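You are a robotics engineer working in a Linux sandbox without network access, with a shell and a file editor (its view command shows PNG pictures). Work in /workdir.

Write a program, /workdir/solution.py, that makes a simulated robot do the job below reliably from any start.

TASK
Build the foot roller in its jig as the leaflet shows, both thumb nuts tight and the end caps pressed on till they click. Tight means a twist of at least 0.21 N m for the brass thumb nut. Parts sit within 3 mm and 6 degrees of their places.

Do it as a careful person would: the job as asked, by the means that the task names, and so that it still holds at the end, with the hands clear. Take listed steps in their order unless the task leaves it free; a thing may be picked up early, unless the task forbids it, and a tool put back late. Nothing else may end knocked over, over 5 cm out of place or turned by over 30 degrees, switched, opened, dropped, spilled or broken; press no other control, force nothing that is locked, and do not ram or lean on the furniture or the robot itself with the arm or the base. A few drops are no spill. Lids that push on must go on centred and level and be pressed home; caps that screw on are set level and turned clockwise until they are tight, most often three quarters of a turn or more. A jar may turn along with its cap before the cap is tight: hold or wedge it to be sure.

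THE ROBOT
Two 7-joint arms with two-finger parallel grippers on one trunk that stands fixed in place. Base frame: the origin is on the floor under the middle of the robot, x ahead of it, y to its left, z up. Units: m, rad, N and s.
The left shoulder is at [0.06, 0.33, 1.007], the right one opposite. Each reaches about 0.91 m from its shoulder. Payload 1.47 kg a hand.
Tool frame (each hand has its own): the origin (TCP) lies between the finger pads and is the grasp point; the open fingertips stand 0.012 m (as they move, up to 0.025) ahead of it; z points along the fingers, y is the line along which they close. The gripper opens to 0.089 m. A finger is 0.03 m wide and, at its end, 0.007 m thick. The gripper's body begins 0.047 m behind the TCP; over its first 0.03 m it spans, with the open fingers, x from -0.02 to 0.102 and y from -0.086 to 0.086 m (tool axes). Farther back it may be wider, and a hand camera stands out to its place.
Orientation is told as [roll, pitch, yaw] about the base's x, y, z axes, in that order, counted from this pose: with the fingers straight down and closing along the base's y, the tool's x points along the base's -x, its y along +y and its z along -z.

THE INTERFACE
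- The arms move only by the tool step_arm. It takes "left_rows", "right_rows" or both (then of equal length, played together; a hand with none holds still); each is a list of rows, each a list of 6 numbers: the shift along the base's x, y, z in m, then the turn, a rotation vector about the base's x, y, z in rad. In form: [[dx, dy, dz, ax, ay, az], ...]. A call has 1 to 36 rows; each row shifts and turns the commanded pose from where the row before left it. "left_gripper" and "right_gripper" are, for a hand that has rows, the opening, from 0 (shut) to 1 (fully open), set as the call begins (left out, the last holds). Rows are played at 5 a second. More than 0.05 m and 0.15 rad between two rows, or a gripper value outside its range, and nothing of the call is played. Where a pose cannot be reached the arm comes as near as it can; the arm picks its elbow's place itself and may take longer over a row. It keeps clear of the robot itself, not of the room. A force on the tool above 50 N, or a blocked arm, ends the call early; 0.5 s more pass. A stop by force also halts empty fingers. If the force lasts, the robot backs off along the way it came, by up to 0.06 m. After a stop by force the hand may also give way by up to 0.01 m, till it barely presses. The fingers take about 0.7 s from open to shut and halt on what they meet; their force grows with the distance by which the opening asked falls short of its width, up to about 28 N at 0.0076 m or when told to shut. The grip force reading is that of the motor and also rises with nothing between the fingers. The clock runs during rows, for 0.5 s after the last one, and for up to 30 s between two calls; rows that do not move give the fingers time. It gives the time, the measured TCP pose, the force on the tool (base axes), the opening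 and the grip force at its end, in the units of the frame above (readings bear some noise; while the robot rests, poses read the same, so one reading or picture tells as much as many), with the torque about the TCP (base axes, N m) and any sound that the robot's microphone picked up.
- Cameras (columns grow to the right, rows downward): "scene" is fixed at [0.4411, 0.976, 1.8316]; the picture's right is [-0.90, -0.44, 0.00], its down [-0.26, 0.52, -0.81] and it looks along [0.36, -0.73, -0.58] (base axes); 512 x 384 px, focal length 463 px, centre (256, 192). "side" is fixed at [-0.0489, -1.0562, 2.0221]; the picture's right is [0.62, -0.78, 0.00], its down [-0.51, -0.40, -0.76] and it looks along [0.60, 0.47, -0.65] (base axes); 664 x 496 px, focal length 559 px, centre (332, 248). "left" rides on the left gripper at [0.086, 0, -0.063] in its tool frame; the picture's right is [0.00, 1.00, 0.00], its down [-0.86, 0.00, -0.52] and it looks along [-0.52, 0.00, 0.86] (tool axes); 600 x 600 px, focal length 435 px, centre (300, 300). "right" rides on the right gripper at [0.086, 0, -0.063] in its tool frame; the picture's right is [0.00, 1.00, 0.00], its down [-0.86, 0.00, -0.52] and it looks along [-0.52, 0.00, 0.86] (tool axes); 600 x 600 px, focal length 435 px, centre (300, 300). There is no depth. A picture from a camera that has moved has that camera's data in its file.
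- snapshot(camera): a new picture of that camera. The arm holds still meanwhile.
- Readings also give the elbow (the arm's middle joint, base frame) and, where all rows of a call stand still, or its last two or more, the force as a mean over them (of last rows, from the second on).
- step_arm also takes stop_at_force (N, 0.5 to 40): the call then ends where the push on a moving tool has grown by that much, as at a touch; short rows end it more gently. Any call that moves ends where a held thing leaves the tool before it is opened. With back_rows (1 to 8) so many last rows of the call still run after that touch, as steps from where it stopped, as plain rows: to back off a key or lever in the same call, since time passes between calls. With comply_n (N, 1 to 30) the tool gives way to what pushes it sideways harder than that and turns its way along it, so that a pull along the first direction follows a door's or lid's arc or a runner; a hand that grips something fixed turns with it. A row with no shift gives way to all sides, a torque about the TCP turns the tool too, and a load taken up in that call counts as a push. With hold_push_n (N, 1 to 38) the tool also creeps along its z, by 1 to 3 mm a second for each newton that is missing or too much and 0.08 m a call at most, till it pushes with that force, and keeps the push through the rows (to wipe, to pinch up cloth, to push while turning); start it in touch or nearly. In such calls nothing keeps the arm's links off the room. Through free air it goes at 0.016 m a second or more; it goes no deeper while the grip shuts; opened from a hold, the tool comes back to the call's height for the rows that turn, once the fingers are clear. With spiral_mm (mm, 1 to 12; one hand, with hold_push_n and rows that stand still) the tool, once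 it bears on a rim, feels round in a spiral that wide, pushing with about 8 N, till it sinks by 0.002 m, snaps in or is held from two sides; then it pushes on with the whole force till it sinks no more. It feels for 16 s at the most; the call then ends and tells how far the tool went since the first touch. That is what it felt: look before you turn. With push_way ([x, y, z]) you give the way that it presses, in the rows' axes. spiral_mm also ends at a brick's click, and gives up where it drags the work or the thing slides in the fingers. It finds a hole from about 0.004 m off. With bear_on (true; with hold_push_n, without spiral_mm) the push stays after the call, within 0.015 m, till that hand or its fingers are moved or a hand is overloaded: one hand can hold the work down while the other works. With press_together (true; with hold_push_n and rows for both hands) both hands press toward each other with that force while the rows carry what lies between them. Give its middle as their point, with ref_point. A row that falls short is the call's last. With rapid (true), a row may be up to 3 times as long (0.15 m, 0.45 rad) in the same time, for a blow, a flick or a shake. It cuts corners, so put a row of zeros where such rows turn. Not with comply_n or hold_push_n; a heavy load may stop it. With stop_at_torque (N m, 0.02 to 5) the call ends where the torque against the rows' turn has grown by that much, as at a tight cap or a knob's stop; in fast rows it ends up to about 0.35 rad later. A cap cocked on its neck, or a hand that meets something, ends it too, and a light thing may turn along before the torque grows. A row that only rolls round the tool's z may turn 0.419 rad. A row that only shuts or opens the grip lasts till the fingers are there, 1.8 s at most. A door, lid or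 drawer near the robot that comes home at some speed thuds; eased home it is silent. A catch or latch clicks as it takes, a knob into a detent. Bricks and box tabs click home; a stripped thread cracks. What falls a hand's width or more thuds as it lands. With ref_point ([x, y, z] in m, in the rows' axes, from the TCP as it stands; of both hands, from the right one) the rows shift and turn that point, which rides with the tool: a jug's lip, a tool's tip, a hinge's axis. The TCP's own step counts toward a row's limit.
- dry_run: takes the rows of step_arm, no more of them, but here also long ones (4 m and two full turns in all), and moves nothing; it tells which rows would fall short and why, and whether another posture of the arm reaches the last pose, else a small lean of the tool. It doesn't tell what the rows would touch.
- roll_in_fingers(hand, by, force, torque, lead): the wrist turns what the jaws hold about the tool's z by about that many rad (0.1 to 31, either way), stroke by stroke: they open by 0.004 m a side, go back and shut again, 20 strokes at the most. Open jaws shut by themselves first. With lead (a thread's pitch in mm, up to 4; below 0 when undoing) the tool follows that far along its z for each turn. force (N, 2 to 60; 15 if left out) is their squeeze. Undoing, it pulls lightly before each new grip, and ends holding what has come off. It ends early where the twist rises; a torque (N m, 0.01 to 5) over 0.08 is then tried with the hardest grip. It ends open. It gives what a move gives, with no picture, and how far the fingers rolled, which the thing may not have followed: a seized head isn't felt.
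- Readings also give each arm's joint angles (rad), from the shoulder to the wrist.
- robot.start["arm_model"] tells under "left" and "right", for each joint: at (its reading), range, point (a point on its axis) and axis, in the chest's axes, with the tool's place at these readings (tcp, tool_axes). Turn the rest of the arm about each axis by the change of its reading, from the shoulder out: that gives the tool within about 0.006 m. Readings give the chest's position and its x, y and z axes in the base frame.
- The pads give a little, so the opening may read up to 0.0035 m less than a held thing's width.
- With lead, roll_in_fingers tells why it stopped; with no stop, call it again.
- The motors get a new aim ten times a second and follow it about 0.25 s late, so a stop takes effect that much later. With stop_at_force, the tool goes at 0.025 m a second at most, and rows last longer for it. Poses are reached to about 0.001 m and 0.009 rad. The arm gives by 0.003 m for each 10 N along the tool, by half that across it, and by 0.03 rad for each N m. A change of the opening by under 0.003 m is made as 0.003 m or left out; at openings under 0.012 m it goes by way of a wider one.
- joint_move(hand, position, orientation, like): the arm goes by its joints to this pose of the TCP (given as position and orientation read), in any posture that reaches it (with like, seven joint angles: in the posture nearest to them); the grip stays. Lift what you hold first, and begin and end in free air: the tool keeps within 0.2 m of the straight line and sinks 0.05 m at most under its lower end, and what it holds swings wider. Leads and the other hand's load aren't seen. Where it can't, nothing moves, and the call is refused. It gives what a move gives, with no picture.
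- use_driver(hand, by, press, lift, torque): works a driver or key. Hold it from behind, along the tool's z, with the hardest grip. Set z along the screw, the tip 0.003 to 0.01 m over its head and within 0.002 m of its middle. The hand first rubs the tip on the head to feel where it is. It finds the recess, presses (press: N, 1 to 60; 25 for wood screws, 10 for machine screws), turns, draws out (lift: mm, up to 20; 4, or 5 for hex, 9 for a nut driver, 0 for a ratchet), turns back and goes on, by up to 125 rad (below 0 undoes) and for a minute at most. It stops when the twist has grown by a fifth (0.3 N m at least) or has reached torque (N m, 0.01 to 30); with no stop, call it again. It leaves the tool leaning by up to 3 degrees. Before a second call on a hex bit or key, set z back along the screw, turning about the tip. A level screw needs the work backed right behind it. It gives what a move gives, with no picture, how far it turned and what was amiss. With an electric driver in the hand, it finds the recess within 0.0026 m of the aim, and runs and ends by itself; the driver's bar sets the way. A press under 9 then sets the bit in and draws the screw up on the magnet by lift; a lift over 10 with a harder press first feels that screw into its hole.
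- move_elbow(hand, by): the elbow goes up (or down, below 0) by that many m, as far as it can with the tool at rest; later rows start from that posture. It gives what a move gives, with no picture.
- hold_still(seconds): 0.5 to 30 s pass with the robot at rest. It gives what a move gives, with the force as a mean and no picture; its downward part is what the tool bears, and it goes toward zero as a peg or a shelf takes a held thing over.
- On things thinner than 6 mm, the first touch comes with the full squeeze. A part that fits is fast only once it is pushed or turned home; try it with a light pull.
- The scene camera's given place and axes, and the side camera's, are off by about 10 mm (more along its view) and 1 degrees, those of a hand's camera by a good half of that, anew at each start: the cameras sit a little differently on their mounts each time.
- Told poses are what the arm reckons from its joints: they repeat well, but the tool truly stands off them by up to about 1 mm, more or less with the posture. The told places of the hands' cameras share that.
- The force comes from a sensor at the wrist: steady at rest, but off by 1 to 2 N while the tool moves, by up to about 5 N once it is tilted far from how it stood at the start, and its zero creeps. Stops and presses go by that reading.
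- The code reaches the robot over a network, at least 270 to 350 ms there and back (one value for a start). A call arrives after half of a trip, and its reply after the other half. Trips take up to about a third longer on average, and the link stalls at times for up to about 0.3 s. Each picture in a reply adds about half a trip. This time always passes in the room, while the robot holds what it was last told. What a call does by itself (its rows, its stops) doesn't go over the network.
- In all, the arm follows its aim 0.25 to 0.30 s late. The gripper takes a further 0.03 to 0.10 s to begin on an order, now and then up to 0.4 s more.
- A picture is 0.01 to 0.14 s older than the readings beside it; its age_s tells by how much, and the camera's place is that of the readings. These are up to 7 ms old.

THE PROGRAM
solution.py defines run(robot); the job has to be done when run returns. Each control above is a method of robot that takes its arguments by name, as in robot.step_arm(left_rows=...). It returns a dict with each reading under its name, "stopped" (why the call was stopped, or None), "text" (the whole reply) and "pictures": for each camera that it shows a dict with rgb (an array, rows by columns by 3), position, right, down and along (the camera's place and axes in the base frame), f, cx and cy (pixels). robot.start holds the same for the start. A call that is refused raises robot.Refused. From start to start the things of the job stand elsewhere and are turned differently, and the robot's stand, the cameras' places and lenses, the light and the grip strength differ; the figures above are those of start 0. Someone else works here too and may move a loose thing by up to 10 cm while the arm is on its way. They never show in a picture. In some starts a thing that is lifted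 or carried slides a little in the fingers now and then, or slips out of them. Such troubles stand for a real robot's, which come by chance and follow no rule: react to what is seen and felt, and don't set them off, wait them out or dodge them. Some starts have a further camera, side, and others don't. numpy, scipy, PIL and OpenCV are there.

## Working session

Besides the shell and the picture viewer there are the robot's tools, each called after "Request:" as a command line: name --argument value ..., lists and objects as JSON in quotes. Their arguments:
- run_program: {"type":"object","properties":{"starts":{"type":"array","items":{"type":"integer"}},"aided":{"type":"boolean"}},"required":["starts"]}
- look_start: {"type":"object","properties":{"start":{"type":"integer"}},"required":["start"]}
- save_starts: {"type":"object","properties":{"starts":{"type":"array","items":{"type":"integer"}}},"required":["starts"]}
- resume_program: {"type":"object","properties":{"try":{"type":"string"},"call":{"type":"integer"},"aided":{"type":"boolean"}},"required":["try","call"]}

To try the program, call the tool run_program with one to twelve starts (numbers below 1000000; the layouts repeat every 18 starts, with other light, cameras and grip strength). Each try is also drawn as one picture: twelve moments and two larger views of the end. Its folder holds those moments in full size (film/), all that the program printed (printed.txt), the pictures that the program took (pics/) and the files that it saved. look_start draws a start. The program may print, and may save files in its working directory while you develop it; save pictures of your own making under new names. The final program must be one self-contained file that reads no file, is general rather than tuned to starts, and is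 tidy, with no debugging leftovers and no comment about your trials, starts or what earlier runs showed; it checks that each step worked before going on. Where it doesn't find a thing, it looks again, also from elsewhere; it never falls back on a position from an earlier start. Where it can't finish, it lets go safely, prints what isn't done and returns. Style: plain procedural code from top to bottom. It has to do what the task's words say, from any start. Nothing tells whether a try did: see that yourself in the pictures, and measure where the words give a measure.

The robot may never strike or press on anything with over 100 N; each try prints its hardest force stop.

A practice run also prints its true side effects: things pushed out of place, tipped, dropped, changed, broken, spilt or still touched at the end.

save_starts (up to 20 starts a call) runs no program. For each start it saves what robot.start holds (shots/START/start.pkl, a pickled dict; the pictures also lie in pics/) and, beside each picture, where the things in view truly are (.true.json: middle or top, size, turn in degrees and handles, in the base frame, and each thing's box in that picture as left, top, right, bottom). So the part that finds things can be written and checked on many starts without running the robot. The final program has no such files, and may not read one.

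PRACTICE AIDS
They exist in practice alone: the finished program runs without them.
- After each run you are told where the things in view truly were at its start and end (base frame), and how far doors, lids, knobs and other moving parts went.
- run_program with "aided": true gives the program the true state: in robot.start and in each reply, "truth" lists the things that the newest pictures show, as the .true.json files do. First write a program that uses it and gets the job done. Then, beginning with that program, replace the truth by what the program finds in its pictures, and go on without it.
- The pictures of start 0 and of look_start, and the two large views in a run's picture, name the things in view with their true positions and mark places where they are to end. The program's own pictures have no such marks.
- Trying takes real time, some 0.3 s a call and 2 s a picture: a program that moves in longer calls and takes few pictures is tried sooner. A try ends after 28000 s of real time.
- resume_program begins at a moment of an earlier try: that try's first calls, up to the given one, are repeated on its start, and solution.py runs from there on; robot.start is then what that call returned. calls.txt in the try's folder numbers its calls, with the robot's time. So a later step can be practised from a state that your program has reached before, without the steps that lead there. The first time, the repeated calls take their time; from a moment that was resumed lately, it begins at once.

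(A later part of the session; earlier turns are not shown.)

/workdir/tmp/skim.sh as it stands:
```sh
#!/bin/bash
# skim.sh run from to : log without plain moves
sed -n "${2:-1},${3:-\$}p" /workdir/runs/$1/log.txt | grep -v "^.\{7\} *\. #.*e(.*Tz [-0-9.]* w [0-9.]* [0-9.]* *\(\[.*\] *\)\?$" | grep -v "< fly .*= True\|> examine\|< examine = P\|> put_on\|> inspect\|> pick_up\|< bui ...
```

```bash
cd /workdir && grep -n "#30[5-9] \|#31[0-5] " runs/016_start58/log.txt | cut -c1-520; n=$(grep -n "> build_in" runs/016_start65/log.txt | tail -1 | cut -d: -f1); tmp/skim.sh 016_start65 $n | head -24; tail -50 runs/016_start65/log.txt | cut -c1-170 | awk 'NR%3==0'
```

```text
610: 658.7       . #305 l step_ 13  0.4919 0.2151 0.7864 e(0.2 0.1 -0.6) F [0.1, -0.3, 0.8] Tz 0.02 w 0.0559 0.0 
611: 660.7       . #306 l step_ 1 g0.0000 0.4918 0.2150 0.7866 e(0.1 -0.0 -0.4) F [0.1, -0.4, 0.7] Tz 0.02 w 0.0384 26.0 
617: 668.8           . #309 l step_ 31  0.5223 -0.2100 0.9709 e(0.5 0.0 -0.6) F [0.1, -0.2, 0.0] Tz 0.0 w 0.0384 26.8 
625: 670.8         . #311 l step_ 6  0.5297 -0.2174 0.9709 e(-47.1 48.5 15.8) F [0.1, 0.0, 0.0] Tz -0.01 w 0.0384 26.7  || left hand out of reach, approached as far as the arm can: row 1 (row 1: joint 1 at its end (1 is at the shoulder); short by 0.009 m and 0.0 rad)
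626: 678.0         . #312 l step_ 31  0.5303 -0.2171 0.9121 e(0.6 0.3 1.5) F [0.2, -0.2, 0.2] Tz -0.01 w 0.0384 26.8 
628: 679.4       . #313 l step_ 1 g0.0480 0.5302 -0.2171 0.9121 e(0.5 0.3 1.5) F [0.1, -0.2, 0.5] Tz 0.0 w 0.0475 0.1  || heard: thud
632: 681.1       . #314 l step_ 5  0.5308 -0.2165 0.9887 e(1.1 0.9 -4.4) F [0.3, -0.2, 0.3] Tz -0.02 w 0.0475 0.1  || left hand out of reach, approached as far as the arm can: row 4 (row 4: joint 1 at its end (1 is at the shoulder); short by 0.006 m and 0.0 rad)
633: 684.2       . #315 l joint 0  0.4092 -0.2688 0.9948 e(-0.0 -0.2 -0.2) F [0.4, -0.7, 0.9] Tz 0.07 w 0.0475 0.0 [ 1.5  0.6 -0.4  1.4 -0.7  1.   1.5] 
 689.5 > build_in nut 0 0.916
 689.5 > bring nut 0 0.916 0
 689.5 < plan_move nut P(0.5590 -0.3960 0.7585|z 0.00 0.00 1.00) = (right,P(-0.0094 0.0000 0.0201|z 0.52 -0.00 -0.85),None) 
 695.9 < fit_loose_part nut P(0.5605 -0.3965 0.7585|z 0.00 0.00 1.00) = (P(0.5594 -0.3979 0.7585|z -0.00 -0.00 1.00),0.9435) 
 695.9 < plan_move nut P(0.5594 -0.3979 0.7585|z -0.00 -0.00 1.00) = (right,P(-0.0094 0.0000 0.0201|z 0.52 -0.00 -0.85),None) 
 702.0 measure nut v87 d [-0.95 -1.25 0. ] rot [-0. 0. 0.] score 0.98 P(0.5584 -0.3991 0.7585|z 0.00 -0.00 1.00)
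 708.5 TRUE brass thumb nut [0.558, -0.398, 0.759] tilt 0 in tool [-0.0088 -0.0009 0.02 ]
 708.5 measure nut v88 d [0.23 0.22 0.01] rot [ 0. -0. 0.] score 0.89 P(0.5578 -0.3986 0.7585|z -0.00 0.00 1.00)
 708.5 < pick_up = P(-0.0092 -0.0002 0.0203|z 0.52 0.00 -0.85)
 714.2 < carry right nut = True 
 714.2 TRUE brass thumb nut [0.612, -0.169, 0.95] tilt 0 in tool [-0.008 -0.0012 0.02 ]
 714.2 < measure_rods {v89} (0,1,2,3) = True P(0.6804 -0.1997 -0.0006|z 0.00 0.00 1.00) 1.5638 
 714.2 measure nut v89 d [ 0. -0. 0.] rot [0. 0. 0.] score 0.91 P(0.6117 -0.1702 0.9490|z 0.00 0.00 1.00)
 714.2 measure nut v89 d [ 1.09 -0. -0.89] rot [ 0. -0.046 0. ] score 0.91 P(0.6121 -0.1700 0.9504|z 0.04 0.03 1.00)
 714.2 < inspect = P(-0.0092 -0.0002 0.0203|z 0.52 0.00 -0.85)
 719.0 . #381 r step_ 13 0.6788 -0.1322 0.9418 e(0.2 0.1 12.2) F [-0.1, -2.9, -1.5] Tz 0.28 w 0.0281 27.9 STOP in row 7 (right hand): force
 722.4 . #383 r step_ 11 0.6795 -0.1325 0.9425 e(-0.3 -0.2 12.9) F [-1.7, -2.7, -0.4] Tz 0.26 w 0.0281 28.1 STOP in row 5 (right hand): force
 725.6 . #385 r step_ 11 0.6792 -0.1315 0.9428 e(-0.0 -0.2 13.2) F [-0.3, -2.9, -0.5] Tz 0.25 w 0.0281 28.1 STOP in row 5 (right hand): force
 729.2 . #387 r step_ 11 0.6776 -0.1325 0.9377 e(-0.4 -1.2 8.1) F [0.5, -2.7, -0.6] Tz 0.24 w 0.0281 27.8 STOP in row 7 (right hand): force
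 729.2 < feel_down = True
 730.4 < put_on = True
 730.4 < bring = right
 730.4 > tighten right 0
 768.8 . #406 r step_ 11 0.6804 -0.1309 0.9317 e(-0.1 -0.4 0.4) F [0.1, -2.4, -1.0] Tz 0.29 w 0.0277 28.5 STOP in row 8 (right hand): the torque grew by the amount asked
1058.2     . #652 r step_ 7  0.6808 -0.1315 0.9307 e(0.1 -0.3 -0.6) F [0.1, -1.2, 0.5] Tz 0.09 w 0.0361 0.0 
1060.2       . #654 r step_ 1  0.6808 -0.1315 0.9307 e(0.1 -0.3 -0.6) F [0.2, -1.1, 0.5] Tz 0.09 w 0.0361 0.2 
1063.3       . #657 r step_ 1  0.6808 -0.1315 0.9307 e(0.1 -0.3 -0.6) F [0.1, -1.1, 0.6] Tz 0.08 w 0.0361 0.0 
1066.3       . #660 r step_ 1  0.6808 -0.1315 0.9307 e(0.1 -0.3 -0.6) F [0.2, -1.2, 0.5] Tz 0.09 w 0.0361 0.4 
1069.6       . #663 r step_ 1  0.6808 -0.1315 0.9315 e(0.1 -0.4 0.2) F [-0.2, -1.8, 2.6] Tz 0.11 w 0.027 27.9 
1072.6       . #666 r step_ 1  0.6807 -0.1314 0.9315 e(0.1 -0.3 0.2) F [0.2, -1.4, 2.8] Tz 0.14 w 0.027 27.6 
1075.7       . #669 r step_ 1  0.6806 -0.1314 0.9315 e(-0.0 -0.3 0.2) F [0.3, -1.9, 2.3] Tz 0.16 w 0.027 27.6 
1078.7       . #672 r step_ 1  0.6806 -0.1313 0.9315 e(0.0 -0.2 0.2) F [0.0, -1.8, 2.8] Tz 0.19 w 0.027 27.6 
1081.8       . #675 r step_ 1  0.6806 -0.1313 0.9315 e(0.0 -0.2 0.2) F [0.7, -1.9, 2.9] Tz 0.27 w 0.027 27.4 
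1084.9       . #678 r step_ 1  0.6805 -0.1313 0.9316 e(-0.0 -0.3 0.3) F [0.6, -2.2, 2.8] Tz 0.27 w 0.027 28.0 
1087.9       . #681 r step_ 1  0.6805 -0.1313 0.9316 e(-0.0 -0.3 0.3) F [0.3, -2.4, 2.3] Tz 0.29 w 0.027 28.1 
1091.0       . #684 r step_ 1  0.6805 -0.1312 0.9316 e(-0.0 -0.2 0.3) F [0.3, -2.4, 2.3] Tz 0.29 w 0.027 27.7 
1094.0       . #687 r step_ 1  0.6804 -0.1312 0.9316 e(-0.1 -0.3 0.3) F [0.6, -2.7, 2.6] Tz 0.35 w 0.027 27.6 
1097.1       . #690 r step_ 1  0.6804 -0.1312 0.9317 e(-0.1 -0.3 0.4) F [0.3, -1.9, 2.3] Tz 0.34 w 0.027 27.9 
1100.2       . #693 r step_ 1  0.6804 -0.1311 0.9317 e(-0.1 -0.2 0.4) F [0.7, -2.7, 2.3] Tz 0.39 w 0.027 28.1 
1103.2   . #695 r step_ 4  0.6805 -0.1315 0.9930 e(0.0 -0.6 -0.3) F [0.1, -2.5, -0.3] Tz 0.27 w 0.0357 0.1 
```

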